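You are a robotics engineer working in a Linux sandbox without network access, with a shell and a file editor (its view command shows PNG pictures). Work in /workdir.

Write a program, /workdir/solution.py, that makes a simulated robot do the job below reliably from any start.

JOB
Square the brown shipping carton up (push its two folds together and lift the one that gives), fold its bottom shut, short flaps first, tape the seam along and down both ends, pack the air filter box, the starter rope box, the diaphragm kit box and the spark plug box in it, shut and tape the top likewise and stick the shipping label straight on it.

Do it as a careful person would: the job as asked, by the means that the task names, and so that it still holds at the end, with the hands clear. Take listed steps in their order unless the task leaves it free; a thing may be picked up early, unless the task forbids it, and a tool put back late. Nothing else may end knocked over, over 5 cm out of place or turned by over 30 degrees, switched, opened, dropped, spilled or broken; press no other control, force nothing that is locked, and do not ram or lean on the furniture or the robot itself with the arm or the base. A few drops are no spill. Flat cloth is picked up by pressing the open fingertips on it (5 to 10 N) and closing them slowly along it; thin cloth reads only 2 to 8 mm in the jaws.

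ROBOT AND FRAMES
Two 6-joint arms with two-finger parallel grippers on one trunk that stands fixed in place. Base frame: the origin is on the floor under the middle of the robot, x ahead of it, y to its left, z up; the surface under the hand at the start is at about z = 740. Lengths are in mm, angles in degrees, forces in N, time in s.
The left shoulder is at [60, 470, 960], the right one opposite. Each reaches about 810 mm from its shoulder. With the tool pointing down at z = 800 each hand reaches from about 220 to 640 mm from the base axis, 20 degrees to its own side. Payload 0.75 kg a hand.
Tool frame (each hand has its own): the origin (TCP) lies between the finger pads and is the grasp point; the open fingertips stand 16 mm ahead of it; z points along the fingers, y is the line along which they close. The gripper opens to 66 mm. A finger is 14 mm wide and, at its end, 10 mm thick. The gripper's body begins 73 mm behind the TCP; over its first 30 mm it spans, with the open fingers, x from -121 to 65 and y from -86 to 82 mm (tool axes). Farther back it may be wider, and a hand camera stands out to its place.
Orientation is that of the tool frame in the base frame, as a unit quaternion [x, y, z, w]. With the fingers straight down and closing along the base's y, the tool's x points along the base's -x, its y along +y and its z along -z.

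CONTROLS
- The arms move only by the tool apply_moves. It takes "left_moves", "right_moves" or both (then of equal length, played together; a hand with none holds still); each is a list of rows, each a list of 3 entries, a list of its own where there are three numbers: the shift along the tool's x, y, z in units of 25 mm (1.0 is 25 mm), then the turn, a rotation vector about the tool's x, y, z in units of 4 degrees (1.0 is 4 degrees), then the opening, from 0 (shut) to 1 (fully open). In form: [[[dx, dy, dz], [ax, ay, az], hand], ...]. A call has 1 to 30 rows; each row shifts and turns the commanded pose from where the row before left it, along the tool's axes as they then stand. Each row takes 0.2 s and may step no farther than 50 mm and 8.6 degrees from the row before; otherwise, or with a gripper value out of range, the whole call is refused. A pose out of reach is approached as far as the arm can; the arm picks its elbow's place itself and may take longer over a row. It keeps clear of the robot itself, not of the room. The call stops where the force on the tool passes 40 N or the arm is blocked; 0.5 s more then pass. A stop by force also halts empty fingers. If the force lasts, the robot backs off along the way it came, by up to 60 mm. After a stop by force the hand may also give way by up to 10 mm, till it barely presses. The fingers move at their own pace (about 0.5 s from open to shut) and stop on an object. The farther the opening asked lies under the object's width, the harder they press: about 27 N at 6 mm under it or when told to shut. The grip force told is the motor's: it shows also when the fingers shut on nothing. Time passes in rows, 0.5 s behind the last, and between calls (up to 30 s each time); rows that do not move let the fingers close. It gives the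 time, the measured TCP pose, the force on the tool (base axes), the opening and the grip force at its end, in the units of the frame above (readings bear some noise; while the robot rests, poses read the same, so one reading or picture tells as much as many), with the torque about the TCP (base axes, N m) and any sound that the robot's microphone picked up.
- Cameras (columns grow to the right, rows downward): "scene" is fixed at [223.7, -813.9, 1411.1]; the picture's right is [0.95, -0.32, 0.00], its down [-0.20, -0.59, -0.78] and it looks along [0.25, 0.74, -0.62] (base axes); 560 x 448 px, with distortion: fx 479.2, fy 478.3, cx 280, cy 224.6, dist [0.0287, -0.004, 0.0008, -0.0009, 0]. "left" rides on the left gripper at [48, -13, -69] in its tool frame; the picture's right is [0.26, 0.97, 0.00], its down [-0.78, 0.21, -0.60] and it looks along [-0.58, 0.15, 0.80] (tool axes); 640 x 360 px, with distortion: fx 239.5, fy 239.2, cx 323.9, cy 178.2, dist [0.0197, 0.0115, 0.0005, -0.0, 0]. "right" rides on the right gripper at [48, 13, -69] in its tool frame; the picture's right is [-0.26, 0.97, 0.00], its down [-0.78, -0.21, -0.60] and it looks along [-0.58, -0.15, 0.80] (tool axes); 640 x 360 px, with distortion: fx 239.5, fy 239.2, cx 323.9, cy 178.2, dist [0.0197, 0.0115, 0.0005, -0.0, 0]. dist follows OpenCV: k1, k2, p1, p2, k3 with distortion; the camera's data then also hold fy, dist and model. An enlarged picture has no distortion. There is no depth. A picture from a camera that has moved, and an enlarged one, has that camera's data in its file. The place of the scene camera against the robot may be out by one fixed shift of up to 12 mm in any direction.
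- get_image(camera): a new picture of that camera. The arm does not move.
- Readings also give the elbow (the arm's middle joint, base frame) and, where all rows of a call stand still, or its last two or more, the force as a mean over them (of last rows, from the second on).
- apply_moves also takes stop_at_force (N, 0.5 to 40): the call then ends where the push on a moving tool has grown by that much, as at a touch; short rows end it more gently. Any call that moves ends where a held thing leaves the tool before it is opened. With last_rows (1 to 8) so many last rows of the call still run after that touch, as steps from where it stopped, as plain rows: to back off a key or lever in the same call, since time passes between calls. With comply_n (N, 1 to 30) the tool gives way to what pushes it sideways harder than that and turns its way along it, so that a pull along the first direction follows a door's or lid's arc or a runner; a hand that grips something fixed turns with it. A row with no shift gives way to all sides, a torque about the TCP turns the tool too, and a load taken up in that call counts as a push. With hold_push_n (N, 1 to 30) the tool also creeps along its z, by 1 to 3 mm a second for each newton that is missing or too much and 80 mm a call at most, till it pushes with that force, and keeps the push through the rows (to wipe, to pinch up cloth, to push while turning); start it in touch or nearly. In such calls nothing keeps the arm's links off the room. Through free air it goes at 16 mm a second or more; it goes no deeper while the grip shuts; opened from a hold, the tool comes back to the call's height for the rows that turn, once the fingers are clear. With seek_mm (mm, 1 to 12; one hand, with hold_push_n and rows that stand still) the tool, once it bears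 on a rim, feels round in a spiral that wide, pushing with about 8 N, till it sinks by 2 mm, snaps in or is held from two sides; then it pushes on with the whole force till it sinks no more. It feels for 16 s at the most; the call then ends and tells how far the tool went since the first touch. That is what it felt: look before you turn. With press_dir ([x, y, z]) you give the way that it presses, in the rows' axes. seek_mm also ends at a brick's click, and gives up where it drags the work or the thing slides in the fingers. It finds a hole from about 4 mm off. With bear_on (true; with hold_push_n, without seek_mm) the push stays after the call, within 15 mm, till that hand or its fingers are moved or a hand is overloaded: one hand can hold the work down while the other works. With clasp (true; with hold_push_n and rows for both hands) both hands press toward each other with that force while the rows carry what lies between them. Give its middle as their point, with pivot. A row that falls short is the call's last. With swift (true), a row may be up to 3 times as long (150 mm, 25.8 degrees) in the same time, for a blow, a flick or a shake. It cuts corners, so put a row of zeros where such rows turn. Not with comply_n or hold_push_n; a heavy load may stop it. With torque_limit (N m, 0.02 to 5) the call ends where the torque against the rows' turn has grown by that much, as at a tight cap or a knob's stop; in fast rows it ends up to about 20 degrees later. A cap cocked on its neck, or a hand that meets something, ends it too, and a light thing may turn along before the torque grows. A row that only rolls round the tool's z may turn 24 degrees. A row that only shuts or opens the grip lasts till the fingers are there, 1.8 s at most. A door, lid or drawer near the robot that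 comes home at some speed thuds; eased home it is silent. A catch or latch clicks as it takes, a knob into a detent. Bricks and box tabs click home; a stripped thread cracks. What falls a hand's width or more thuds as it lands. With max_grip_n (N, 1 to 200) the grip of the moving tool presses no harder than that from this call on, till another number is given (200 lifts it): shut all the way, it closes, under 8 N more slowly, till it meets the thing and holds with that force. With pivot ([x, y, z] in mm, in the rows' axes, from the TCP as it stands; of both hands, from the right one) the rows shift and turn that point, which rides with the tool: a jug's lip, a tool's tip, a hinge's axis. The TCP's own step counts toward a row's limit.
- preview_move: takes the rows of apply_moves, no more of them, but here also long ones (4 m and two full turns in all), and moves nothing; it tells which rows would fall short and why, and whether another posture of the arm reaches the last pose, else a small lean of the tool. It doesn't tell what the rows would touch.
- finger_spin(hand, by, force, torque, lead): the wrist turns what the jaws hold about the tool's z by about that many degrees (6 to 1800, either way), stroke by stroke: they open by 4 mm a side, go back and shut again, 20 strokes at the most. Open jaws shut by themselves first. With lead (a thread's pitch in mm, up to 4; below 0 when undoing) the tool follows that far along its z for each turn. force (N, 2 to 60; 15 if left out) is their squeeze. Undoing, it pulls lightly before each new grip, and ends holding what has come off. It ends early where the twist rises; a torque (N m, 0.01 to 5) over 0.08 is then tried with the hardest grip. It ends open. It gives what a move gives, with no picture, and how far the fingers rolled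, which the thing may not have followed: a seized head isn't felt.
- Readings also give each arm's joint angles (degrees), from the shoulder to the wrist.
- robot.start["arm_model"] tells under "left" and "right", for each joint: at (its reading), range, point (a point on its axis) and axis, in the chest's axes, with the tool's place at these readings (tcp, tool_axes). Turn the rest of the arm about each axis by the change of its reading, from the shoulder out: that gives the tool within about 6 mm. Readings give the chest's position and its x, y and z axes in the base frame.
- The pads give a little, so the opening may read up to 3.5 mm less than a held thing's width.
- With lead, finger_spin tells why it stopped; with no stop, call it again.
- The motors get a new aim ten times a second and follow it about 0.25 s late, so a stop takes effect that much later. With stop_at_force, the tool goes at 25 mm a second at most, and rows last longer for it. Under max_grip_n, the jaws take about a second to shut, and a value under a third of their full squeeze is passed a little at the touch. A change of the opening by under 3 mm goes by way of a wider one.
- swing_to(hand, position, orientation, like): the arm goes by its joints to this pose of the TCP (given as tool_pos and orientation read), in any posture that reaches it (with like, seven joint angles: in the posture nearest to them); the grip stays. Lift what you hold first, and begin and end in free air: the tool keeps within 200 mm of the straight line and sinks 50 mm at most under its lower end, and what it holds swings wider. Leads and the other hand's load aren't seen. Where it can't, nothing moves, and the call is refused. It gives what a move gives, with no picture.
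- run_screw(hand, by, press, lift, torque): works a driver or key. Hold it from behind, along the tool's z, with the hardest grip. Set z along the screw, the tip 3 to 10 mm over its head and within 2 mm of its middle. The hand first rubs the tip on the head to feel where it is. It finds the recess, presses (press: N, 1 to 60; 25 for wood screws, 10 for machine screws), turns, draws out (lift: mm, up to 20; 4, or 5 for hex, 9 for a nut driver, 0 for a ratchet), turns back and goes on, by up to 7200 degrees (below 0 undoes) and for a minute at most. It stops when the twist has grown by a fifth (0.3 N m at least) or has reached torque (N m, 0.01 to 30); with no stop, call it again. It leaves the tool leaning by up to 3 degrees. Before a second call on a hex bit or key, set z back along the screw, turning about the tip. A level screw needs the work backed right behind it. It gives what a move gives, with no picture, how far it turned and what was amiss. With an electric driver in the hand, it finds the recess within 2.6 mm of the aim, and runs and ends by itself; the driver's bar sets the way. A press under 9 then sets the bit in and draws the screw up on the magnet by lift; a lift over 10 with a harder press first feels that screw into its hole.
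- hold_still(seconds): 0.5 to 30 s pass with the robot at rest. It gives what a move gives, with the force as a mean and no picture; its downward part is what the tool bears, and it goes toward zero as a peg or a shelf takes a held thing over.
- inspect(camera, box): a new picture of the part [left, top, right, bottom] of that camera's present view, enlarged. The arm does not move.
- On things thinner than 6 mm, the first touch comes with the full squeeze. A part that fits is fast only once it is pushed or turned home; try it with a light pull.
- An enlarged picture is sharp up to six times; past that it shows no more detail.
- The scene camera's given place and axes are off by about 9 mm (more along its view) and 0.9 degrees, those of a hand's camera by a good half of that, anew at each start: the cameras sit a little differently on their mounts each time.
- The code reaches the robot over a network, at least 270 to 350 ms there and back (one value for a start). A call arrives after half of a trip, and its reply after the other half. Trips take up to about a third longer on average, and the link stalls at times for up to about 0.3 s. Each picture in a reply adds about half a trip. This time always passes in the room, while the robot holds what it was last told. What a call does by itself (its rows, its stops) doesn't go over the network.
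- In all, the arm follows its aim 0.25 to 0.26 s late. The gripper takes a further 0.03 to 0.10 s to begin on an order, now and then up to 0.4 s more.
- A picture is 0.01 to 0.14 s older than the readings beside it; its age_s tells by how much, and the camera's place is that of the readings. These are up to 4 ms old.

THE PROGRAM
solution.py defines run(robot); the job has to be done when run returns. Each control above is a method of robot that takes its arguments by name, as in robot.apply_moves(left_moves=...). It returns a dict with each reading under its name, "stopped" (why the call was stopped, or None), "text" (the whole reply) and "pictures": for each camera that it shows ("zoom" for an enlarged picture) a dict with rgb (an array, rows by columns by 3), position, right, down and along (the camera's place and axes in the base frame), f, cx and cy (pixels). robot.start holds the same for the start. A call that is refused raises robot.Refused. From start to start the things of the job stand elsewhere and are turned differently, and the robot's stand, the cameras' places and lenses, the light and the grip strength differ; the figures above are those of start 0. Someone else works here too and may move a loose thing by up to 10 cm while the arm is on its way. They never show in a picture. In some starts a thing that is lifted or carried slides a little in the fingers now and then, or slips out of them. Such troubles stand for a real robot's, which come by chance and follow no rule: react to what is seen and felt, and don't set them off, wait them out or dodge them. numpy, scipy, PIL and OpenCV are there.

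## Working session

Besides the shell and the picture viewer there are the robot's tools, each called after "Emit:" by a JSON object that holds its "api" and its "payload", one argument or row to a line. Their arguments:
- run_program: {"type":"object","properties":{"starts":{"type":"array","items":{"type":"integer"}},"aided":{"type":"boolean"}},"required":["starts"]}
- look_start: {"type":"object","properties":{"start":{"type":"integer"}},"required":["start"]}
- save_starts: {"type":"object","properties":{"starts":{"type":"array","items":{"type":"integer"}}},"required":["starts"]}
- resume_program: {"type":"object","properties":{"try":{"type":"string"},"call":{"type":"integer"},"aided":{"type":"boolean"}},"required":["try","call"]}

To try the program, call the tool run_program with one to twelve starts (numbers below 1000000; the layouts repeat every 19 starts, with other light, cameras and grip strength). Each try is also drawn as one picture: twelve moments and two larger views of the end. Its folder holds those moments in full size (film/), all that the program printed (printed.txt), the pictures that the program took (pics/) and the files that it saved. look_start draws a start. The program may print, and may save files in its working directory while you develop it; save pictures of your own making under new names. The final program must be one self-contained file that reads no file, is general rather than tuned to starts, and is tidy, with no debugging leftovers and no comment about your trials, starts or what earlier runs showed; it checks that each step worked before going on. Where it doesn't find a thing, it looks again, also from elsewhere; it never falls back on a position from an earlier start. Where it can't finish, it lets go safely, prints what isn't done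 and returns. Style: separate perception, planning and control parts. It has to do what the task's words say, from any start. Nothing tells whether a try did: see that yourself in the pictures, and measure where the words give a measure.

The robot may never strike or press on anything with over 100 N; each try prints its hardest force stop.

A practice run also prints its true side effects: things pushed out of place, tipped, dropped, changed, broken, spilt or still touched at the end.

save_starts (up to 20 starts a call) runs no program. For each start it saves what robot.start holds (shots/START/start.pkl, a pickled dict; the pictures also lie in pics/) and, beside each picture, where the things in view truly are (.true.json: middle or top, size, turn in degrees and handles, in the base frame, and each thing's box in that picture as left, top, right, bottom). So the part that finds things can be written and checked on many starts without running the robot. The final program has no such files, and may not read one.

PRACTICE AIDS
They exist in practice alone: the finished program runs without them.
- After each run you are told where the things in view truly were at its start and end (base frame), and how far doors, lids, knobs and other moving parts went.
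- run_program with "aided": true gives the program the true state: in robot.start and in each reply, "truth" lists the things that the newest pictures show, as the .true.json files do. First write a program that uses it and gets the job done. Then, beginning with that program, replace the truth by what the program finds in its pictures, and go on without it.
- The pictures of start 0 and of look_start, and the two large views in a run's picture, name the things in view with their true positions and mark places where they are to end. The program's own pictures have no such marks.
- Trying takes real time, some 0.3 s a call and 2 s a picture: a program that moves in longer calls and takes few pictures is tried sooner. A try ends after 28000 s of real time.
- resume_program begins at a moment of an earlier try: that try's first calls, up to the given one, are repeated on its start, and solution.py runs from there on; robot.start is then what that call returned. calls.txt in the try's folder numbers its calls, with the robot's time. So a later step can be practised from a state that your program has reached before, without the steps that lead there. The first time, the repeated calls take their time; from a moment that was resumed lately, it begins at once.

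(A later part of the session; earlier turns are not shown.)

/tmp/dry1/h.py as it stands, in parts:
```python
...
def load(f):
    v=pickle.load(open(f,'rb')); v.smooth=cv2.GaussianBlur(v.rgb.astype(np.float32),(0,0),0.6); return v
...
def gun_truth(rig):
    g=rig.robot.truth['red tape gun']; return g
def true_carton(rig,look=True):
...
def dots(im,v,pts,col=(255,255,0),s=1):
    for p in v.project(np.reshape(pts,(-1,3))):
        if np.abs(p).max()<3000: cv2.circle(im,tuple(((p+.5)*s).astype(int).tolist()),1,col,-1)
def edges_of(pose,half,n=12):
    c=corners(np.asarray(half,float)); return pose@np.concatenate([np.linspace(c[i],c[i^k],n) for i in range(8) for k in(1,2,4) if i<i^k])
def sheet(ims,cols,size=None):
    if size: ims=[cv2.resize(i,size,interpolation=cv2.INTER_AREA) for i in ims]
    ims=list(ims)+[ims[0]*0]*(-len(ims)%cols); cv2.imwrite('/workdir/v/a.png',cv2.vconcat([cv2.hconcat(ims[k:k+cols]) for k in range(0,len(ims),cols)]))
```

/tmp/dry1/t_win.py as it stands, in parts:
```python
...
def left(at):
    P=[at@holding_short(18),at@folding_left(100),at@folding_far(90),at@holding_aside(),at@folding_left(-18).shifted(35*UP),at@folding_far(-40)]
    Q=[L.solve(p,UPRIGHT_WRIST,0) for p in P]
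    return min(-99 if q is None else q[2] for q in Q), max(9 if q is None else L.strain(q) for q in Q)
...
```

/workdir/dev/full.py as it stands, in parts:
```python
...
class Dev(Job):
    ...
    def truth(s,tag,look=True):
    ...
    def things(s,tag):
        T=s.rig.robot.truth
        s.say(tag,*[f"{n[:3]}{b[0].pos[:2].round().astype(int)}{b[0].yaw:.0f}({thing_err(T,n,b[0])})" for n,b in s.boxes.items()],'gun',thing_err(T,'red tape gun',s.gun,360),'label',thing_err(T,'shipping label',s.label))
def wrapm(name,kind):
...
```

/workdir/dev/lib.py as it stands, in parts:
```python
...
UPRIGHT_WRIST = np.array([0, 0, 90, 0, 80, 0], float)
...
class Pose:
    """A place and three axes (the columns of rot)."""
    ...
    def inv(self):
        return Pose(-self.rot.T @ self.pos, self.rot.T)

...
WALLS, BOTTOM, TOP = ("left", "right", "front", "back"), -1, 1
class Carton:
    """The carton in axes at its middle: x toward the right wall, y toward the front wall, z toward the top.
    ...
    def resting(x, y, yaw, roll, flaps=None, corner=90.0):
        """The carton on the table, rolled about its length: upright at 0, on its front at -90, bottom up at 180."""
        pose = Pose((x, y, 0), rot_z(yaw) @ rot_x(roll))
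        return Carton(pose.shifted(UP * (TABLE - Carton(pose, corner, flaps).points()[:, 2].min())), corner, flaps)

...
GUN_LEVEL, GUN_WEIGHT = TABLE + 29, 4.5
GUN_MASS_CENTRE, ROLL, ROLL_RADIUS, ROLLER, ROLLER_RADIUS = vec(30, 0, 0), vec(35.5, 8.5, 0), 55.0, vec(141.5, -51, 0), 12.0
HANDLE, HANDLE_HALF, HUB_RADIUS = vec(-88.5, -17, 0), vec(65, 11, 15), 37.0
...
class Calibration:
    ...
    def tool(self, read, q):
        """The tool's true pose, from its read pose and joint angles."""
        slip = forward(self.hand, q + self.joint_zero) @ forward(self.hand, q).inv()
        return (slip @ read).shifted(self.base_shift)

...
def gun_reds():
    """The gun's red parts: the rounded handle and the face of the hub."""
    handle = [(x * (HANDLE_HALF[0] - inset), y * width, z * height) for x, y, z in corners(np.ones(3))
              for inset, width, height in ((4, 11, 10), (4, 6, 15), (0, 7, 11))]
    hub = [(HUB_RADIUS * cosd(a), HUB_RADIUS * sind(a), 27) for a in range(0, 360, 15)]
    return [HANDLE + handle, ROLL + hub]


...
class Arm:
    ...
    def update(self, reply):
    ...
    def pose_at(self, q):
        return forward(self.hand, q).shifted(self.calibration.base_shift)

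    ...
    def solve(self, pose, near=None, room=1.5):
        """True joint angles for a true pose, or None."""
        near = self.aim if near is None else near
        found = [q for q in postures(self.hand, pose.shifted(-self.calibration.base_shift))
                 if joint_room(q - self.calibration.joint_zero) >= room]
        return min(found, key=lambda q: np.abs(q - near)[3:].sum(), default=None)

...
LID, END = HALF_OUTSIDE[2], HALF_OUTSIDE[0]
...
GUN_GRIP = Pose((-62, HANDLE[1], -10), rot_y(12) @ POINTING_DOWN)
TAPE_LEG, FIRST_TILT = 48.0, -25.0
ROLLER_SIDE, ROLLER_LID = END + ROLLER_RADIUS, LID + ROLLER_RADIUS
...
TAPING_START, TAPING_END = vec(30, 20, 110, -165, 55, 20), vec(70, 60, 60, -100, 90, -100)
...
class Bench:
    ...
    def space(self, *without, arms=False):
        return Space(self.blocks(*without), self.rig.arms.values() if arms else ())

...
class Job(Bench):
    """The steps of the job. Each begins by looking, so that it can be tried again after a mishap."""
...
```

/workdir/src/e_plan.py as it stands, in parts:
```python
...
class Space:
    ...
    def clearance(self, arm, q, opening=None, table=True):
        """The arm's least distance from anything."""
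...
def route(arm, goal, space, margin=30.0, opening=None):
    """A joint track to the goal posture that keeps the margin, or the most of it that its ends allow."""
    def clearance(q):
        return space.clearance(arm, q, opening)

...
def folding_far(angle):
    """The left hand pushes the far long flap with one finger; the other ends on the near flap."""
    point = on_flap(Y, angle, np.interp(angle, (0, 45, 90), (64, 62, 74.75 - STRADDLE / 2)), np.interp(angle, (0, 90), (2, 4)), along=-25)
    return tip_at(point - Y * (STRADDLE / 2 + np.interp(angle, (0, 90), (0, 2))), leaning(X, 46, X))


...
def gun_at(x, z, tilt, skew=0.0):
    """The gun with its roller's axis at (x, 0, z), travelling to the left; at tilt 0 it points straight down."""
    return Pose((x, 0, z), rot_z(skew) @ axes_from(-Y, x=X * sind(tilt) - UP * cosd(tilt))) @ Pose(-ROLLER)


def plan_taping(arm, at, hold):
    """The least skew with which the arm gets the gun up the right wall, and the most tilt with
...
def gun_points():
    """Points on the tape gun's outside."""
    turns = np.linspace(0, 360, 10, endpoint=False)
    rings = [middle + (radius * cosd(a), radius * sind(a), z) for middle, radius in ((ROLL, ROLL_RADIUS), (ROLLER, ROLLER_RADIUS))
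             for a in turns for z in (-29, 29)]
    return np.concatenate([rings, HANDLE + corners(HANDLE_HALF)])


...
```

```bash
cd /workdir/dev; ls ../runs/063_start24/views | tr '\n' ' ' | cut -c380-; echo; ls ../runs/063_start26/views | tr '\n' ' '| cut -c380-; echo; ls ../runs/063_start23/views | tr '\n' ' '| cut -c380-; grep -A1 -E "^#(22[4-9]|23[0-5]) " ../runs/063_start19/log.txt | cut -c1-250;  grep -A1 -E "^#(48[7-9]|49[0-8]) " ../runs/063_start24/log.txt | cut -c1-330
```

```text
 0208.view 0215.view 0219.view 0225.view 0239.view 0241.view 0243.view 0250.view 0283.view 0291.view 0293.view 0295.view 0299.view 0304.view 0306.view 0313.view 0314.view 0323.view 0327.view 0335.view 0336.view 0343.view 0347.view 0359.view 0364.view 0371.view 0376.view 0380.view 0383.view 0389.view 0394.view 0398.view 0404.view 0413.view 0418.view 0422.view 0425.view 0431.view 0437.view 0441.view 0443.view 0450.view 0451.view 0460.view 0464.view 0469.view 0483.view 0485.view 0488.view 0495.view 0505.view 0507.view 0513.view 0529.view 0531.view 0533.view 0535.view 0537.view 0540.view 0542.view 0544.view 0546.view 0549.view 0551.view 0553.view 0555.view 0564.view 0566.view 0574.view 0575.view 0584.view 0587.view 0593.view 0609.view 0611.view 0613.view 0615.view 0617.view 0620.view 0622.view 0624.view 0626.view 0629.view 0631.view 0633.view 0635.view 

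 0197.view 0201.view 0207.view 0221.view 0223.view 0226.view 0233.view 0268.view 0278.view 0280.view 0282.view 0286.view 0291.view 0293.view 0301.view 0302.view 0311.view 0315.view 0321.view 0322.view 0329.view 0332.view 0344.view 0348.view 0356.view 0364.view 0368.view 0374.view 0382.view 0389.view 0393.view 0396.view 0402.view 0407.view 0411.view 0416.view 0424.view 0431.view 0435.view 0437.view 0445.view 0446.view 0455.view 0459.view 0465.view 0479.view 0481.view 0486.view 0493.view 0526.view 0534.view 0536.view 0538.view 0542.view 0547.view 0549.view 0556.view 0557.view 0566.view 0568.view 0571.view 0588.view 0604.view 0606.view 0608.view 

 0199.view 0201.view 0209.view 0210.view 0217.view 0221.view 0226.view 0240.view 0242.view 0247.view 0254.view 0288.view 0299.view 0301.view 0303.view 0307.view 0314.view 0316.view 0322.view 0336.view 0338.view 0342.view 0349.view 0383.view 0394.view 0396.view 0398.view 0402.view 0409.view 0411.view 0418.view 0419.view 0428.view 0430.view 0435.view 0449.view 0451.view 0454.view 0461.view 0495.view 0507.view 0509.view 0511.view 0515.view 0520.view 0522.view 0530.view 0531.view 0540.view 0544.view 0552.view 0553.view 0560.view 0564.view 0575.view 0579.view 0588.view 0593.view 0597.view 0602.view 0609.view 0617.view 0621.view 0623.view 0629.view 0636.view 0640.view 0642.view 0650.view 0658.view 0662.view 0664.view 0670.view 0671.view 0680.view 0684.view 0690.view 0704.view 0706.view 0708.view 0715.view 0750.view 0760.view 0762.view 0764.view 0768.view 0773.view 0775.view 0783.view 0784.view 0793.view 0797.view 0800.view 0802.view 0817.view 0833.view 0837.view 0839.view 
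#224 apply_moves {} rows=[1] t=514.9 L[401.9, 11.0, 941.7] F[1.0, 0.0, 20.6] w35.9 R[441.7, -565.3, 829.1] F[6.0, -2.0, -1.9] w65.5 stop=None
#225 get_image {'camera': 'right'}
#226 apply_moves {} rows=[5] t=517.3 L[401.9, 11.0, 941.7] F[-0.3, 1.1, 21.5] w35.9 R[426.8, -564.9, 760.4] F[0.6, -0.1, 2.4] w65.5 stop=None
#227 apply_moves {} rows=[5] t=519.1 L[402.0, 11.0, 941.7] F[0.3, 0.0, 21.2] w35.9 R[427.1, -565.5, 759.7] F[-6.2, 0.1, 2.1] w21.6 stop=None
#228 apply_moves {} rows=[3] t=520.6 L[402.0, 11.1, 941.7] F[0.1, 0.9, 21.5] w35.9 R[430.5, -565.9, 792.4] F[0.1, 0.1, -4.8] w21.8 stop=None
#229 apply_moves {} rows=[4] t=522.3 L[402.0, 11.1, 941.7] F[0.2, 0.5, 21.2] w35.9 R[426.5, -563.7, 867.8] F[0.4, -0.6, -8.2] w21.9 stop=None
#230 get_image {'camera': 'scene'}
#231 get_image {'camera': 'scene'}
#232 get_image {'camera': 'right'}
#233 apply_moves {} rows=[27] t=530.3 L[402.2, 11.1, 941.5] F[0.2, 0.6, 20.2] w35.9 R[529.5, -279.6, 1063.6] F[5.0, 2.9, -7.3] w20.9 stop=None
#234 apply_moves {} rows=[2] t=531.5 L[402.2, 11.1, 941.5] F[-1.2, 0.5, 20.6] w35.9 R[526.9, -270.3, 1039.5] F[1.8, 0.2, -1.2] w21.6 stop=None
#235 get_image {'camera': 'scene'}
#236 apply_moves {} rows=[5] t=533.9 L[402.2, 11.1, 941.5] F[-0.8, -0.1, 21.6] w35.9 R[520.0, -253.4, 1038.1] F[-1.9, -5.8, -1.3] w22.2 stop=None
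#487 apply_moves {} rows=[1] t=1062.0 L[408.4, 1.6, 861.2] F[0.2, 0.8, 20.9] w35.7 R[454.0, -389.5, 828.3] F[-3.3, 0.3, 2.1] w66.0 stop=None
#488 get_image {'camera': 'right'}
#489 apply_moves {} rows=[5] t=1064.2 L[408.4, 1.6, 861.2] F[0.3, 1.2, 20.9] w35.7 R[438.2, -387.1, 757.9] F[0.4, -0.5, 2.3] w66.0 stop=None
#490 apply_moves {} rows=[5] t=1066.1 L[408.4, 1.6, 861.2] F[-1.4, 1.8, 20.2] w35.7 R[439.0, -388.4, 757.8] F[2.5, 0.3, -1.1] w22.0 stop=None
#491 apply_moves {} rows=[3] t=1067.5 L[408.4, 1.6, 861.2] F[0.1, 0.9, 21.2] w35.7 R[440.2, -388.8, 789.2] F[1.1, 0.2, -8.5] w22.0 stop=None
#492 apply_moves {} rows=[4] t=1069.1 L[408.4, 1.6, 861.2] F[-0.5, 2.3, 20.0] w35.7 R[440.6, -388.4, 870.1] F[0.7, 0.0, -7.2] w22.0 stop=None
#493 get_image {'camera': 'scene'}
#494 get_image {'camera': 'scene'}
#495 get_image {'camera': 'right'}
#496 apply_moves {} rows=[26] t=1075.4 L[409.5, 1.8, 862.8] F[0.0, 0.7, 4.7] w35.7 R[561.7, -459.4, 982.6] F[-2.2, -1.5, 0.1] w0.0 stop=stopped in row 21 (right hand): the held thing left the tool; the commanded pose is now the measured one
   stopped in row 21 (right hand): the held thing left the tool; the commanded pose is now the measured one
#497 apply_moves {} rows=[1] t=1076.4 L[408.6, 1.8, 861.6] F[0.5, -0.7, 14.3] w35.7 R[561.9, -460.5, 982.7] F[-2.0, -0.8, 0.3] w0.0 stop=None
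#498 apply_moves {} rows=[2] t=1078.5 L[409.9, 1.2, 864.4] F[0.8, -0.9, 4.8] w43.8 R[562.1, -460.5, 982.9] F[-2.4, 0.1, 0.0] w0.0 stop=None
   left hand out of reach, approached as far as the arm can: row 1 (row 1: the arm can't take that pose from this posture; short by 0.0 mm and 4.0 degrees)
```

```bash
cd /workdir/dev; cat > t_g.py <<'E'
from h import *
ims=[]
for r,n in (('19','0232'),('24','0250'),('24','0495'),('26','0233'),('23','0254'),('26','0268')):
    v=load(f'../runs/063_start{r}/views/{n}.view'); im=v.rgb[...,::-1].copy()
    G=v.tool@GUN_GRIP.inv()
    dots(im,v,G@gun_reds()[1]); dots(im,v,G@gun_points(),(0,255,0)); dots(im,v,edges_of(G@Pose(HANDLE),HANDLE_HALF),(0,255,255))
    t=v.truth.get('red tape gun')
    if t: print(r,n,(v.tool.inv()@np.array(t['centre'])).round(),(GUN_GRIP.inv().pos).round(),(v.tool.inv()@np.array(t['handles'][0])).round(),(GUN_GRIP.inv()@HANDLE).round(),t.get('tilt'))
    cv2.putText(im,r+' '+n,(5,20),0,0.6,(255,255,255),2); ims.append(im)
sheet(ims,2)
E
python3 t_g.py
```

```text
19 0232 [-67.  16.  25.] [-59.  17. -23.] [27. -0. 17.] [28.  0. -4.] 17
24 0250 [-64.  18. -24.] [-59.  17. -23.] [28.  0. -5.] [28.  0. -4.] 0
24 0495 [-64.  17. -26.] [-59.  17. -23.] [27.  1. -7.] [28.  0. -4.] 0
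26 0233 [-62.  20. -25.] [-59.  17. -23.] [29.  3. -6.] [28.  0. -4.] 0
23 0254 [-50.  17. -21.] [-59.  17. -23.] [41.  2. -2.] [28.  0. -4.] 0
26 0268 [-65.   9. -25.] [-59.  17. -23.] [29.  5. -8.] [28.  0. -4.] 93
```

View /workdir/v/a.png

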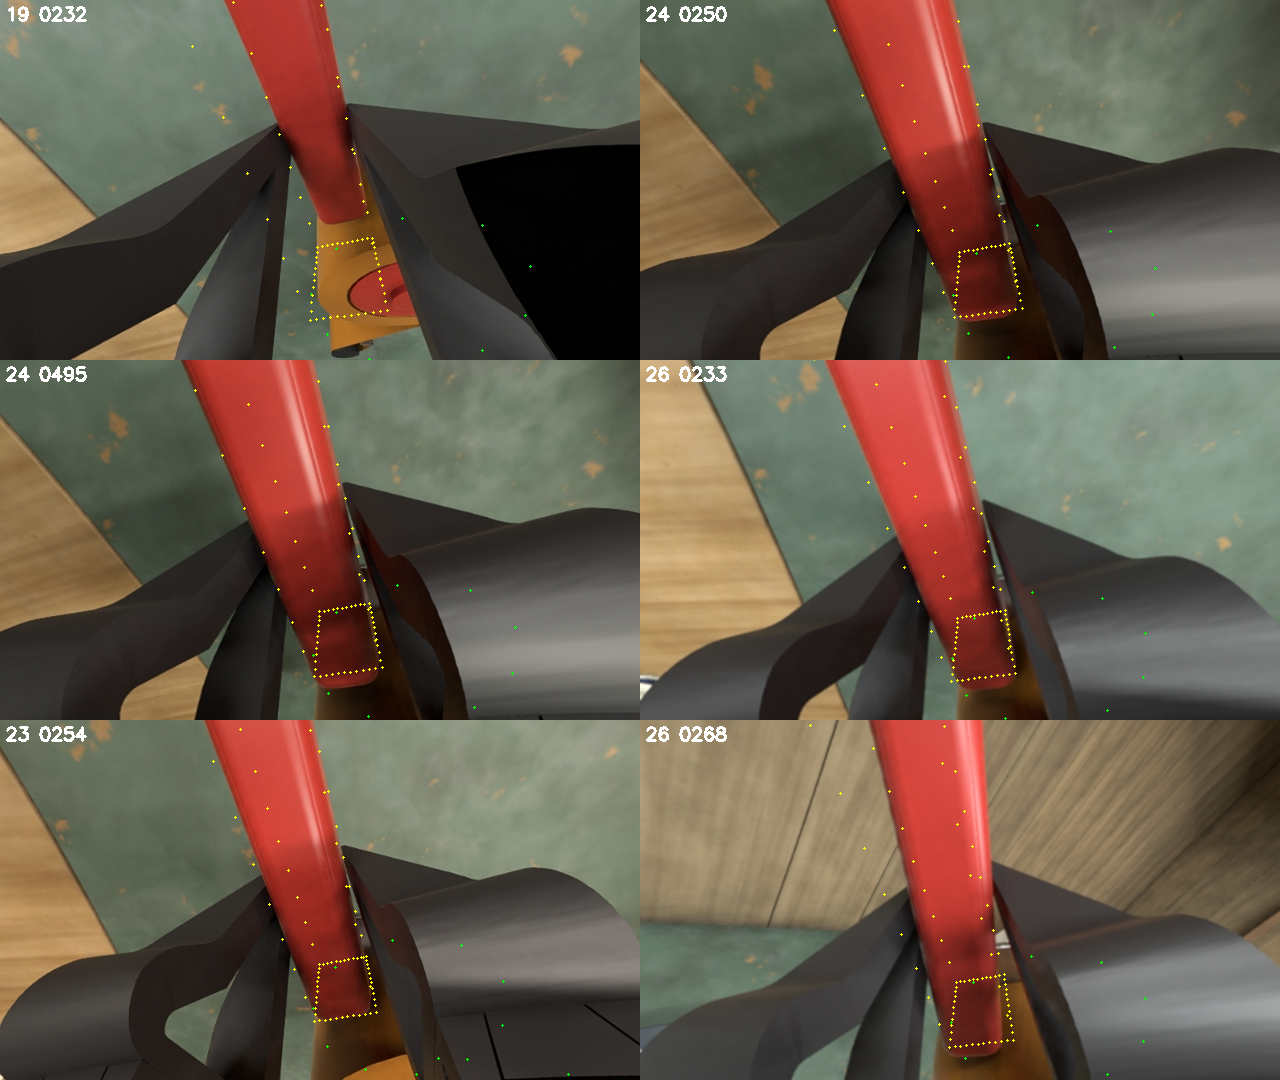

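```bash
cd /workdir/dev; cat ../runs/063_start24/printed.txt | tail -30 | cut -c1-260; ls ../runs/063_start24 ../runs/063_start24/film; grep -h "left the tool" ../runs/06[0-3]_*/log.txt | grep "^#" | cut -c1-260; cat > t_g.py <<'E'
from h import *
ims=[]
for r,n in (('24','0485'),('24','0529'),('24','0531'),('24','0533'),('24','0535'),('24','0505')):
    v=load(f'../runs/063_start{r}/views/{n}.view'); im=v.rgb[...,::-1].copy()
    t=v.truth.get('red tape gun'); print(n,t, v.truth.get('shipping label',{}).get('centre'))
    cv2.putText(im,r+' '+n,(5,20),0,0.6,(255,255,255),2); ims.append(im)
sheet(ims,2)
E
python3 t_g.py
```

```text
Mishap: the diaphragm kit box was missed.
Mishap: stopped in row 21 (right hand): the held thing left the tool; the commanded pose is now the measured one.
SHORT 498 as the arm can: row 1 (row 1: the arm can't take that pose from this posture; short by 0.0 mm and 4.0 degrees)
Mishap: the tape gun was not found.
Mishap: the tape gun was not found.
Mishap: the tape gun was not found.
Mishap: the tape gun was not found.
Mishap: the tape gun was not found.
Mishap: the tape gun was not found.
Mishap: the tape gun was not found.
Mishap: the tape gun was not found.
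SHORT 637 as the arm can: row 1 (row 1: the arm can't take that pose from this posture; short by 0.0 mm and 4.0 degrees)
NOT DONE from 11 shutting and taping the top
../runs/063_start24:
calls.txt
ck_s1.pkl
ck_s10.pkl
ck_s11.pkl
ck_s2.pkl
ck_s3.pkl
ck_s4.pkl
ck_s5.pkl
ck_s6.pkl
ck_s7.pkl
ck_s8.pkl
ck_s9.pkl
end_bot_left.png
end_bot_right.png
film
film.png
log.txt
notes.txt
pics
printed.txt
solution.py
views

../runs/063_start24/film:
00_0s.png
01_109s.png
02_229s.png
03_491s.png
04_567s.png
05_610s.png
06_780s.png
07_913s.png
08_1069s.png
09_1152s.png
10_1285s.png
11_1373s.png
#63 apply_moves {} rows=[3] t=163.2 L[364.8, 352.7, 831.9] F[-1.3, -0.5, 0.6] w0.0 R[344.2, -478.7, 1040.7] F[-0.2, -0.8, -1.5] w66.1 stop=stopped in row 3 (left hand): the held thing left the tool; the commanded pose is now the measured one
#95 apply_moves {} rows=[3] t=214.2 L[637.3, 327.0, 835.0] F[0.8, 0.2, 0.2] w0.2 R[335.8, -493.8, 1050.0] F[0.5, 0.3, -0.6] w65.9 stop=stopped in row 3 (left hand): the held thing left the tool; the commanded pose is now the measured one
#258 apply_moves {} rows=[8] t=579.2 L[489.8, 96.4, 993.4] F[1.4, 0.0, 1.3] w0.1 R[329.0, 179.4, 1035.8] F[-0.4, 2.8, -1.0] w0.0 stop=stopped in row 8 (right hand): the held thing left the tool; the commanded pose is now the measured one
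#496 apply_moves {} rows=[26] t=1075.4 L[409.5, 1.8, 862.8] F[0.0, 0.7, 4.7] w35.7 R[561.7, -459.4, 982.6] F[-2.2, -1.5, 0.1] w0.0 stop=stopped in row 21 (right hand): the held thing left the tool; the commanded pose is now the measured one
0485 None [677.0, -168.0, 815.0]
0529 None [677.0, -168.0, 815.0]
0531 None [677.0, -168.0, 815.0]
0533 None [677.0, -168.0, 815.0]
0535 None [677.0, -168.0, 815.0]
0505 {'name': 'red tape gun', 'centre': [659.0, -440.0, 827.0], 'size': [307.0, 125.0, 58.0], 'yaw': 71.0, 'tilt': 90, 'foot_top_z': [671.0, 983.0], 'handles': [[643.0, -487.0, 908.0]]} [677.0, -168.0, 815.0]
```

View /workdir/v/a.png

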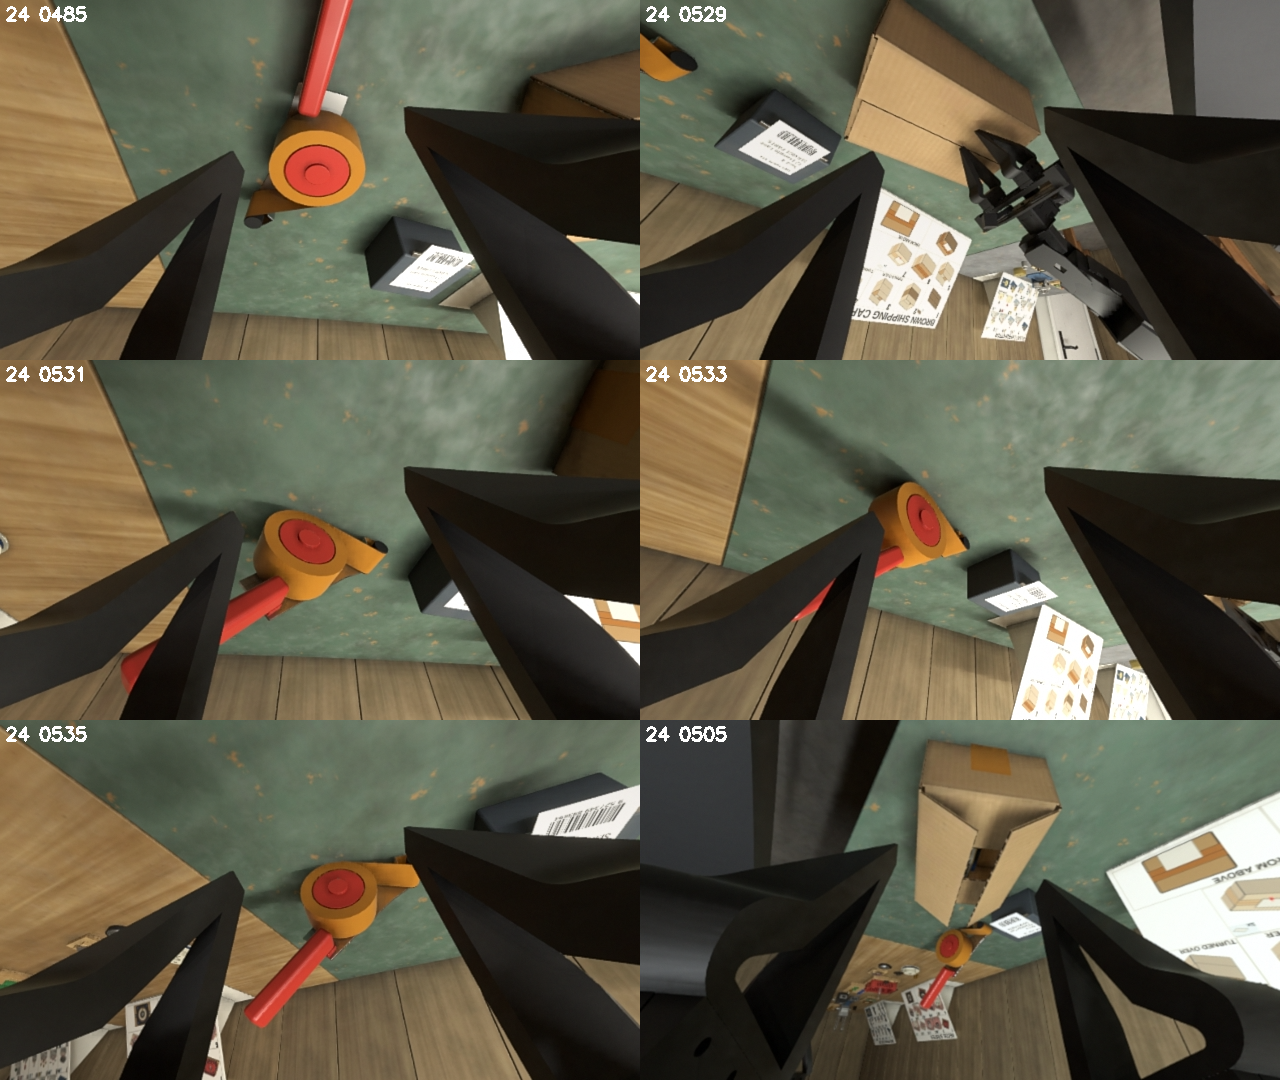

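```bash
cd /workdir/dev; sed -n '496p' ../runs/063_start24/calls.txt | cut -c1-300; cat > t_g.py <<'E'
from h import *
from full import *
d=pickle.load(open('../runs/063_start24/ck_s11.pkl','rb')); rig=d['rig']; job=Job(rig); vars(job).update(d['state']['job'])
v=load('../runs/063_start24/views/0495.view'); arm=rig.right
arm.aim=arm.solve(v.tool,v.joints); print(arm.aim)
job.carton=Carton.resting(424,-32,-64,0,{(w,e):90. for w in WALLS for e in (1,-1)}); at=job.carton.standing
job.gun_in_hand=GUN_GRIP.inv(); job.gun=None
arm.contact, arm.load = job.gun_in_hand @ ROLLER, job.gun_in_hand @ gun_points(); arm.opening=0
arm.weight = job.gun_in_hand @ GUN_MASS_CENTRE, GUN_WEIGHT
rig.left.aim=rig.left.solve(at@folding_far(90),UPRIGHT_WRIST)
lib.FIRST_TILT=-32
sk,last=plan_taping(arm,at,job.gun_in_hand)
goal=arm.solve(at@gun_at(ROLLER_SIDE+30,LID-TAPE_LEG+25,-32,sk)@GUN_GRIP,TAPING_START)
sp=job.space(arms=True); tr=route(arm,goal,sp,opening=0)
for k,q in enumerate(tr):
    P=arm.pose_at(q); L=P@arm.load
    print(k+1,q.round(),P.pos.round(),'low',L[L[:,2].argmin()].round(),'clr',round(sp.clearance(arm,q)),'roll',(P@job.gun_in_hand@ROLL).round())
E
python3 t_g.py
```

```text
496 1075.4 s apply_moves
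[10.8 21.4 98.5  3.  71.5 13.6]
1 [ 11.  22. 100.  -4.  71.  14.] [ 434. -410.  865.] low [ 516. -335.  838.] clr 101 roll [ 532. -384.  873.]
2 [ 12.  22. 101. -11.  71.  15.] [ 433. -429.  862.] low [ 510. -353.  828.] clr 91 roll [ 529. -397.  867.]
3 [ 12.  22. 102. -17.  71.  15.] [ 433. -448.  862.] low [ 506. -372.  820.] clr 83 roll [ 527. -410.  864.]
4 [ 13.  22. 103. -24.  71.  16.] [ 435. -466.  864.] low [ 536. -384.  814.] clr 77 roll [ 526. -422.  862.]
5 [ 13.  22. 104. -31.  71.  16.] [ 439. -483.  868.] low [ 535. -399.  810.] clr 73 roll [ 527. -433.  861.]
6 [ 14.  22. 105. -38.  71.  17.] [ 444. -497.  873.] low [ 534. -413.  808.] clr 71 roll [ 529. -442.  862.]
7 [ 14.  22. 106. -44.  71.  18.] [ 451. -510.  880.] low [ 536. -426.  808.] clr 70 roll [ 531. -450.  865.]
8 [ 14.  23. 107. -51.  71.  18.] [ 459. -520.  888.] low [ 538. -437.  809.] clr 71 roll [ 535. -456.  868.]
9 [ 15.  23. 108. -58.  71.  19.] [ 468. -528.  898.] low [ 542. -447.  811.] clr 74 roll [ 539. -461.  871.]
10 [ 15.  23. 109. -65.  71.  19.] [ 478. -533.  907.] low [ 546. -454.  814.] clr 77 roll [ 544. -463.  876.]
11 [ 16.  23. 110. -71.  71.  20.] [ 489. -536.  918.] low [ 552. -460.  819.] clr 81 roll [ 549. -463.  881.]
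12 [ 16.  23. 111. -78.  71.  20.] [ 500. -535.  928.] low [ 558. -462.  823.] clr 86 roll [ 555. -461.  885.]
13 [ 17.  23. 112. -85.  71.  21.] [ 512. -532.  938.] low [ 564. -463.  828.] clr 91 roll [ 560. -457.  890.]
14 [ 17.  23. 113. -92.  72.  22.] [ 523. -526.  948.] low [ 571. -461.  833.] clr 96 roll [ 565. -450.  894.]
15 [ 18.  23. 115. -98.  72.  22.] [ 534. -516.  957.] low [ 577. -457.  838.] clr 101 roll [ 569. -442.  898.]
16 [  18.   24.  116. -105.   72.   23.] [ 544. -505.  965.] low [ 583. -450.  843.] clr 106 roll [ 573. -432.  902.]
17 [  19.   24.  117. -112.   72.   23.] [ 553. -490.  973.] low [ 589. -441.  847.] clr 110 roll [ 576. -420.  904.]
18 [  19.   24.  118. -118.   72.   24.] [ 561. -474.  979.] low [ 593. -430.  850.] clr 100 roll [ 578. -406.  906.]
19 [  20.   24.  119. -125.   72.   24.] [ 567. -455.  984.] low [ 596. -417.  853.] clr 90 roll [ 578. -391.  906.]
20 [  20.   24.  120. -132.   72.   25.] [ 571. -435.  987.] low [ 608. -369.  852.] clr 74 roll [ 577. -375.  906.]
21 [  20.   24.  121. -138.   72.   26.] [ 574. -413.  989.] low [ 547. -342.  850.] clr 58 roll [ 574. -358.  904.]
22 [  21.   24.  122. -145.   72.   26.] [ 574. -391.  989.] low [ 542. -331.  846.] clr 51 roll [ 569. -341.  901.]
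23 [  21.   25.  123. -152.   72.   27.] [ 572. -367.  988.] low [ 534. -319.  842.] clr 42 roll [ 562. -323.  898.]
24 [  22.   25.  124. -158.   72.   27.] [ 567. -343.  986.] low [ 510. -198.  833.] clr 51 roll [ 554. -305.  893.]
25 [  22.   25.  125. -165.   72.   28.] [ 560. -319.  982.] low [ 488. -190.  822.] clr 44 roll [ 543. -288.  887.]
26 [  23.   25.  126. -172.   72.   28.] [ 550. -296.  977.] low [ 520. -162.  810.] clr 27 roll [ 530. -271.  880.]
```

```bash
cd /workdir/dev; sed -n '38,100p' ../runs/063_start23/notes.txt | cut -c1-170 | grep -v "see_carton\|see_gun"; cat > t_g.py <<'E'
from h import *
ims=[]
for r,n in (('23','0299'),('23','0301'),('23','0303'),('23','0394'),('23','0396'),('23','0398')):
    v=load(f'../runs/063_start{r}/views/{n}.view'); im=v.rgb[::-1,::-1,::-1].copy()
    cv2.putText(im,r+' '+n+v.hand,(5,20),0,0.6,(255,255,255),2); ims.append(im)
sheet(ims,3,(533,300))
E
python3 t_g.py
```

```text
[168 t347 c30] press_folds     374.7227130037262
[169 t350 c30] press_folds     367.2370488886908
[170 t350 c30] lift_fold  true K[ 389 -126  772] y-97 Z[57 -7] c22 B[0 -0 0 0] T[0 -0 0 0] err [ 6. -3. -3.] 0.8 
[171 t353 c30] press_folds     338.7623524306963
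[172 t358 c30] press_folds     181.70053961896883
[173 t362 c30] press_folds     233.8810894148838
[184 t390 c32] press_folds    256.09376036165753
[185 t394 c32] FAIL in press_folds stopped in row 16 (right hand): the force on the tool passed its limit at 40 N (the readings are from after the stop); the commanded po
[192 t411 c32] recover  true K[402  22 819] y-100 Z[ 57 -10] c91 B[-0 -0 1 0] T[-0 -0 1 0] err [  -3. -102.   -2.] 3.2 
[197 t450 c64] CK s4 call 197
[197 t450 c64] == 4 shutting and taping the bottom
[221 t508 c80] carry 412.0 -28.0 -62.0 180 true K[408 -28 866] y-61 Z[0 0] c88 B[-0 -0 1 0] T[-0 -0 1 0] err [6. 1. 1.] 0.7 
[230 t530 c80] shut_short_flaps  true K[413 -35 866] y-62 Z[0 0] c88 B[112 93 -2 -2] T[-0 -0 1 -0] err [1. 8. 1.] 2.1 
[238 t561 c81] shut_long_flaps  true K[413 -35 866] y-62 Z[0 0] c88 B[90 90 90 90] T[-0 -0 5 -0] err [0. 8. 1.] 2.2 
[252 t582 c83] lift_gun  true K[413 -34 866] y-62 Z[0 0] c88 B[90 90 90 90] T[-0 -0 5 0] err [9. 1. 1.] 2.1 
[257 t590 c83]   roller true[143.   5.   8.] t-16 s1 bel[146.   2.   5.] t-15 w22.0 
[261 t595 c83]   roller true[125.   3.  10.] t-14 s2 bel[116.   1.  11.] t-16 w22.5 260:rip
[263 t598 c83]   roller true[124.   2.  44.] t-11 s0 bel[102.  -1.  52.] t-18 w23.5 262:rip
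[265 t602 c83]   roller true[96.  7. 72.] t-8 s1 bel[97.  0. 72.] t-8 w22.1 
[267 t604 c83]   roller true[95.  7. 65.] t-8 s0 bel[96.  1. 64.] t-7 w22.2 266:rip
[269 t608 c83]   roller true[36.  9. 64.] t0 s1 bel[38.  1. 64.] t1 w22.1 268:rip, rip
[273 t619 c84]   roller true[-78.   4.  63.] t21 s1 bel[-75.  -0.  64.] t22 w22.1 272:rip, rip, rip
[275 t626 c84]   roller true[-127.   -3.   53.] t49 s3 bel[-127.   -1.   54.] t50 w22.1 274:rip, rip
[277 t628 c84]   roller true[-121.   -6.   57.] t51 s4 bel[-116.   -1.   64.] t54 w22.3 
[279 t630 c84]   roller true[-123.  -19.   54.] t59 s7 bel[-124.   -4.   56.] t60 w21.9 
[281 t632 c84]   roller true[-131.   -3.    9.] t51 s4 bel[-129.    0.   10.] t52 w21.9 
[286 t652 c84] tape_seam  true K[414 -34 866] y-62 Z[0 0] c87 B[90 90 90 90] T[-0 -0 2 1] err [8. 1. 1.] 2.2 284:snap
[297 t670 c85] put_gun_back  true K[414 -34 866] y-62 Z[0 0] c87 B[90 90 90 90] T[-0 -0 2 1] err [8. 1. 1.] 2.2 
[301 t678 c87] FAIL in check_tape the tape is missing on the left end
[312 t698 c87] recover  true K[414 -34 866] y-62 Z[0 0] c87 B[90 90 90 90] T[-0 -0 2 1] err [6. 1. 1.] 0.8 
[326 t730 c92] shut_short_flaps  true K[429 -48 866] y-64 Z[0 0] c87 B[90 90 90 90] T[-0 -0 -1 3] err [-8. 15.  1.] 2.3 
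[334 t762 c92] shut_long_flaps  true K[428 -49 866] y-64 Z[0 0] c87 B[90 90 90 90] T[-0 -0 0 2] err [-8. 16.  1.] 2.3 
[347 t781 c94] lift_gun  true K[428 -49 866] y-64 Z[0 0] c87 B[90 90 90 90] T[-0 -0 0 2] err [ 7. -1.  1.] 0.5 
[352 t790 c94]   roller true[143.  -5.   5.] t-16 s1 bel[144.  -0.   9.] t-15 w22.1 
[356 t794 c94]   roller true[124.  -3.  -1.] t-15 s1 bel[115.   0.   7.] t-17 w22.6 
[358 t797 c94]   roller true[123.  -3.  33.] t-12 s-0 bel[102.  -1.  47.] t-18 w23.5 357:rip
[360 t801 c94]   roller true[101.   2.  65.] t-9 s2 bel[102.   3.  72.] t-8 w21.9 
[362 t803 c94]   roller true[93.  2. 64.] t-10 s2 bel[96.  6. 70.] t-9 w22.0 361:rip
[364 t807 c94]   roller true[38.  5. 64.] t-0 s1 bel[40.  4. 71.] t1 w21.9 363:rip, rip
[368 t818 c94]   roller true[-62.   9.  64.] t23 s-0 bel[-66.   4.  70.] t24 w21.9 367:rip, rip, rip
[370 t825 c94]   roller true[-108.    4.   64.] t53 s1 bel[-117.    2.   67.] t53 w21.9 369:rip, rip
[372 t827 c94]   roller true[-66.  20.  63.] t58 s-2 bel[-80.  11.  68.] t59 w22.0 
[374 t831 c95]   roller true[-13.  15.  64.] t68 s-2 bel[-28.  13.  58.] t66 w22.6 
[376 t833 c95]   roller true[-45.   5.  64.] t68 s2 bel[-72.   6.  41.] t60 w24.1 375:rip
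[381 t852 c95] tape_seam  true K[427 -51 866] y-64 Z[0 0] c87 B[90 90 90 90] T[-0 -0 2 1] err [9. 0. 1.] 0.4 379:snap
[392 t870 c95] put_gun_back  true K[427 -51 866] y-64 Z[0 0] c87 B[90 90 90 90] T[-0 -0 2 1] err [9. 0. 1.] 0.4 
[396 t878 c96] FAIL in check_tape the tape is missing on the left end
[407 t898 c97] recover  true K[427 -51 866] y-64 Z[0 0] c87 B[90 90 90 90] T[-0 -0 2 1] err [7. 1. 1.] 0.5 
[430 t952 c108] carry 412.0 -28.0 -62.0 180 true K[406 -29 866] y-61 Z[0 0] c87 B[90 90 90 90] T[-0 -0 1 1] err [6. 1. 1.] 0.8 
[439 t972 c108] shut_short_flaps  true K[420 -46 866] y-62 Z[0 0] c87 B[90 90 90 90] T[-0 -0 -0 2] err [-8. 18.  1.] 1.9 
```

View /workdir/v/a.png

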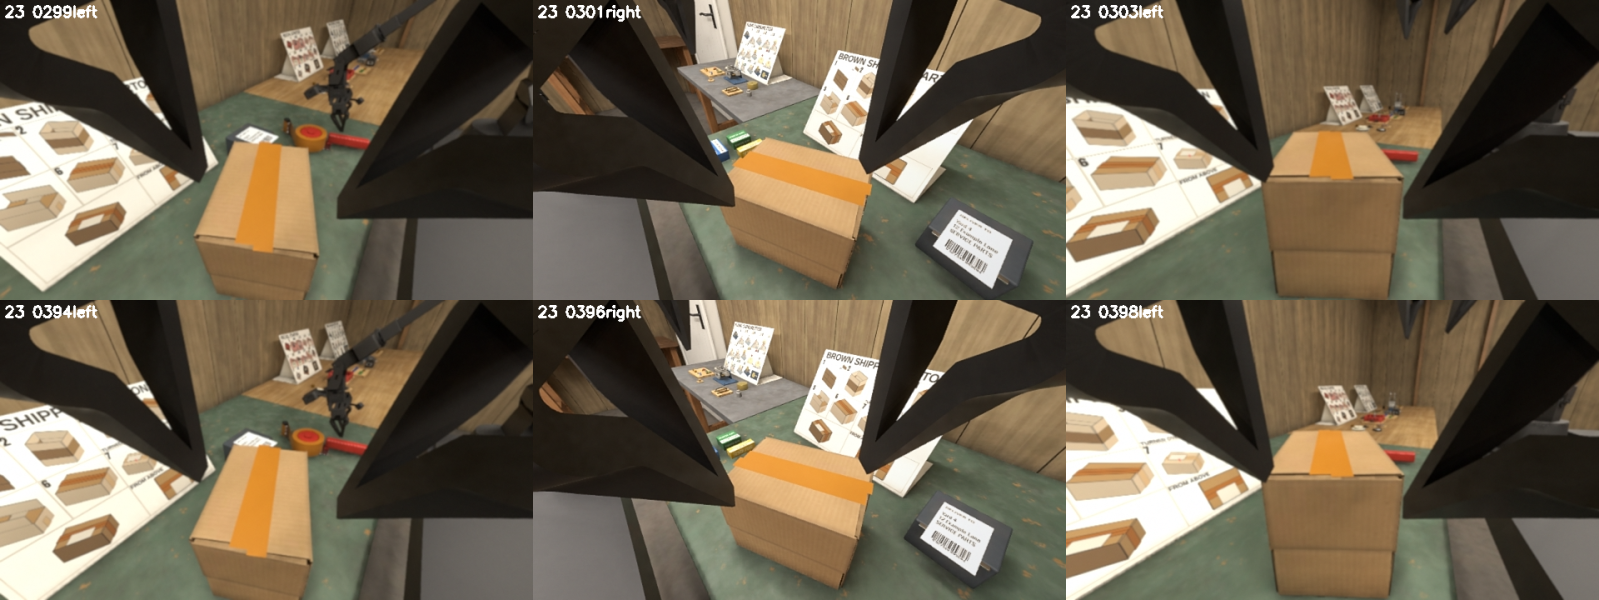

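```bash
cd /workdir/dev; cat > t_e.py <<'E'
from h import *
ims=[]
for f in sorted(glob.glob(f'../runs/{sys.argv[1]}_start*/end_*.png')):
    im=cv2.imread(f); im=cv2.resize(im,(400,225),interpolation=cv2.INTER_AREA); cv2.putText(im,f.split('start')[1][:-4],(5,20),0,0.6,(255,255,255),2); ims.append(im)
sheet(ims,4)
E
python3 t_e.py 063; for k in 24 26 36; do echo == $k; grep "roller\|tape_seam" ../runs/063_start$k/notes.txt | cut -d']' -f2- | cut -c1-110 | sed 's/roller true//'; done
```

```text
== 24
   [141.  -7.   8.] t-32 s2 bel[143.  -0.   8.] t-32 w21.7 
   [125.  -7.   4.] t-32 s3 bel[124.   0.   5.] t-32 w21.8 255:rip
   [126.  -6.  38.] t-30 s2 bel[114.  -1.  49.] t-34 w22.9 257:rip
   [101.   3.  67.] t-8 s0 bel[99.  0. 68.] t-8 w21.8 
   [99.  4. 64.] t-8 s1 bel[99.  3. 65.] t-7 w21.9 261:rip
   [39.  7. 64.] t1 s1 bel[38.  2. 64.] t1 w21.8 263:rip, rip
   [-71.   2.  63.] t22 s1 bel[-72.   0.  62.] t23 w21.8 267:rip, rip, rip
   [-127.   -6.   51.] t49 s2 bel[-129.   -2.   49.] t50 w21.8 269:rip, rip
   [-127.    2.   29.] t45 s3 bel[-108.    2.   46.] t54 w24.0 271:rip
   [-128.   -2.  -12.] t44 s4 bel[-101.    1.   11.] t55 w24.7 273:snap, rip, snap
   [-150.   -2.  -17.] t41 s4 bel[-122.    0.    4.] t52 w24.7 
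 tape_seam  true K[419 -38 866] y-62 Z[0 0] c88 B[90 90 90 90] T[-0 -0 2 -0] err [-6.  1.  1.] 2.0 
 FAIL in tape_seam stopped in row 21 (right hand): the held thing left the tool; the commanded pose is now the
== 26
   [139.  -1.   8.] t-33 s2 bel[140.  -2.   8.] t-32 w21.8 
   [126.  -1.   2.] t-31 s2 bel[124.  -2.   6.] t-33 w21.9 240:rip
   [127.   1.  36.] t-29 s1 bel[114.  -2.  49.] t-34 w22.9 242:rip
   [98.  7. 69.] t-8 s1 bel[99.  1. 71.] t-8 w21.8 
   [93.  9. 65.] t-9 s2 bel[96.  6. 66.] t-8 w21.9 246:rip
   [39.  9. 64.] t1 s1 bel[40.  3. 67.] t2 w21.8 248:rip, rip
   [-68.   2.  64.] t23 s2 bel[-70.   2.  67.] t23 w21.8 252:rip, rip, rip
   [-128.   -7.   49.] t49 s3 bel[-130.   -1.   54.] t50 w21.8 254:rip, rip
   [-127.    2.   24.] t43 s4 bel[-104.    5.   50.] t54 w24.8 256:rip
   [-129.   -4.  -14.] t42 s6 bel[-98.   2.  19.] t55 w25.6 258:snap
   [-146.   -5.  -20.] t40 s5 bel[-115.    1.   11.] t53 w25.6 
 tape_seam  true K[412 -29 866] y-63 Z[0 0] c89 B[90 90 90 90] T[-0 -0 2 2] err [ 3. -3.  1.] 1.9 
   [138.  -8.   9.] t-33 s3 bel[141.   1.   8.] t-32 w21.9 
   [126.  -9.   5.] t-31 s3 bel[124.  -0.   8.] t-33 w22.2 498:rip
   [125. -10.  37.] t-29 s2 bel[114.  -3.  48.] t-34 w23.1 500:rip
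   [102.  -2.  65.] t-7 s2 bel[101.  -1.  68.] t-8 w21.9 
   [95. -0. 64.] t-8 s2 bel[98.  4. 66.] t-8 w22.0 504:rip
   [37.  4. 65.] t1 s2 bel[40.  3. 66.] t1 w21.9 506:rip, rip
   [-69.   2.  64.] t23 s1 bel[-69.   2.  66.] t23 w21.9 510:rip, rip, rip
   [-127.   -3.   50.] t49 s3 bel[-128.   -2.   53.] t50 w21.9 512:rip, rip
   [-127.    6.   26.] t45 s2 bel[-105.    4.   52.] t54 w24.5 514:rip
   [-128.    4.  -16.] t42 s2 bel[-96.   3.  17.] t55 w25.4 516:rip, snap, rip
   [-150.    1.  -22.] t40 s2 bel[-117.    0.   10.] t53 w25.4 
 tape_seam  true K[422 -29 792] y-64 Z[0 0] c89 B[90 90 90 90] T[90 90 90 90] err [ 3. -3.  0.] -0.1 522:snap
== 36
   [143.   1.  10.] t-26 s2 bel[143.   0.   8.] t-25 w21.7 
   [126.   0.   5.] t-24 s2 bel[123.  -0.   5.] t-26 w22.1 241:rip
   [124.   2.  43.] t-23 s1 bel[114.   0.  49.] t-27 w22.7 243:rip
   [97.  6. 70.] t-8 s1 bel[96.  0. 70.] t-8 w21.8 
   [96.  7. 65.] t-7 s1 bel[97.  3. 65.] t-7 w21.9 247:rip
   [35.  8. 65.] t1 s2 bel[38.  2. 65.] t1 w21.8 249:rip, rip
   [-76.   1.  63.] t22 s1 bel[-74.  -1.  65.] t23 w21.8 253:rip, rip, rip
   [-126.   -4.   53.] t51 s2 bel[-128.   -0.   52.] t50 w21.8 255:rip, rip
   [-127.    0.   33.] t46 s3 bel[-110.    1.   52.] t54 w23.4 257:rip
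   [-127.   -0.   -4.] t46 s3 bel[-106.    1.   18.] t55 w24.1 259:rip
   [-148.   -2.  -12.] t44 s4 bel[-125.   -1.   11.] t53 w24.2 
 tape_seam  true K[419 -38 866] y-64 Z[0 0] c87 B[90 90 90 90] T[-0 -0 4 0] err [ 3. -0.  1.] 1.2 265:snap
   [140.  -1.   9.] t-26 s1 bel[141.   1.   7.] t-25 w21.7 
   [124.   1.   8.] t-25 s1 bel[123.   1.   8.] t-26 w22.0 509:rip
   [126.  -2.  43.] t-23 s1 bel[115.  -4.  49.] t-27 w22.7 511:rip
   [101.   2.  70.] t-8 s1 bel[100.   1.  71.] t-8 w21.8 
   [98.  2. 65.] t-8 s1 bel[100.   1.  64.] t-7 w21.9 515:rip
   [38.  5. 65.] t1 s1 bel[40.  3. 65.] t1 w21.8 517:rip, rip
   [-72.   7.  63.] t23 s1 bel[-70.   3.  65.] t23 w21.8 521:rip, rip, rip
   [-123.    4.   54.] t50 s2 bel[-124.    3.   56.] t50 w21.8 523:rip, rip
   [-127.    6.   20.] t46 s2 bel[-106.    2.   43.] t55 w24.3 525:rip
   [-128.    8.   -9.] t45 s2 bel[-102.    6.   18.] t55 w24.8 527:rip, snap, rip
   [-147.    7.  -13.] t42 s3 bel[-120.    5.   13.] t53 w24.8 
 tape_seam  true K[422 -30 793] y-65 Z[1 0] c88 B[90 90 90 90] T[90 90 90 90] err [ 3. -0. -0.] -0.0 533:snap
```

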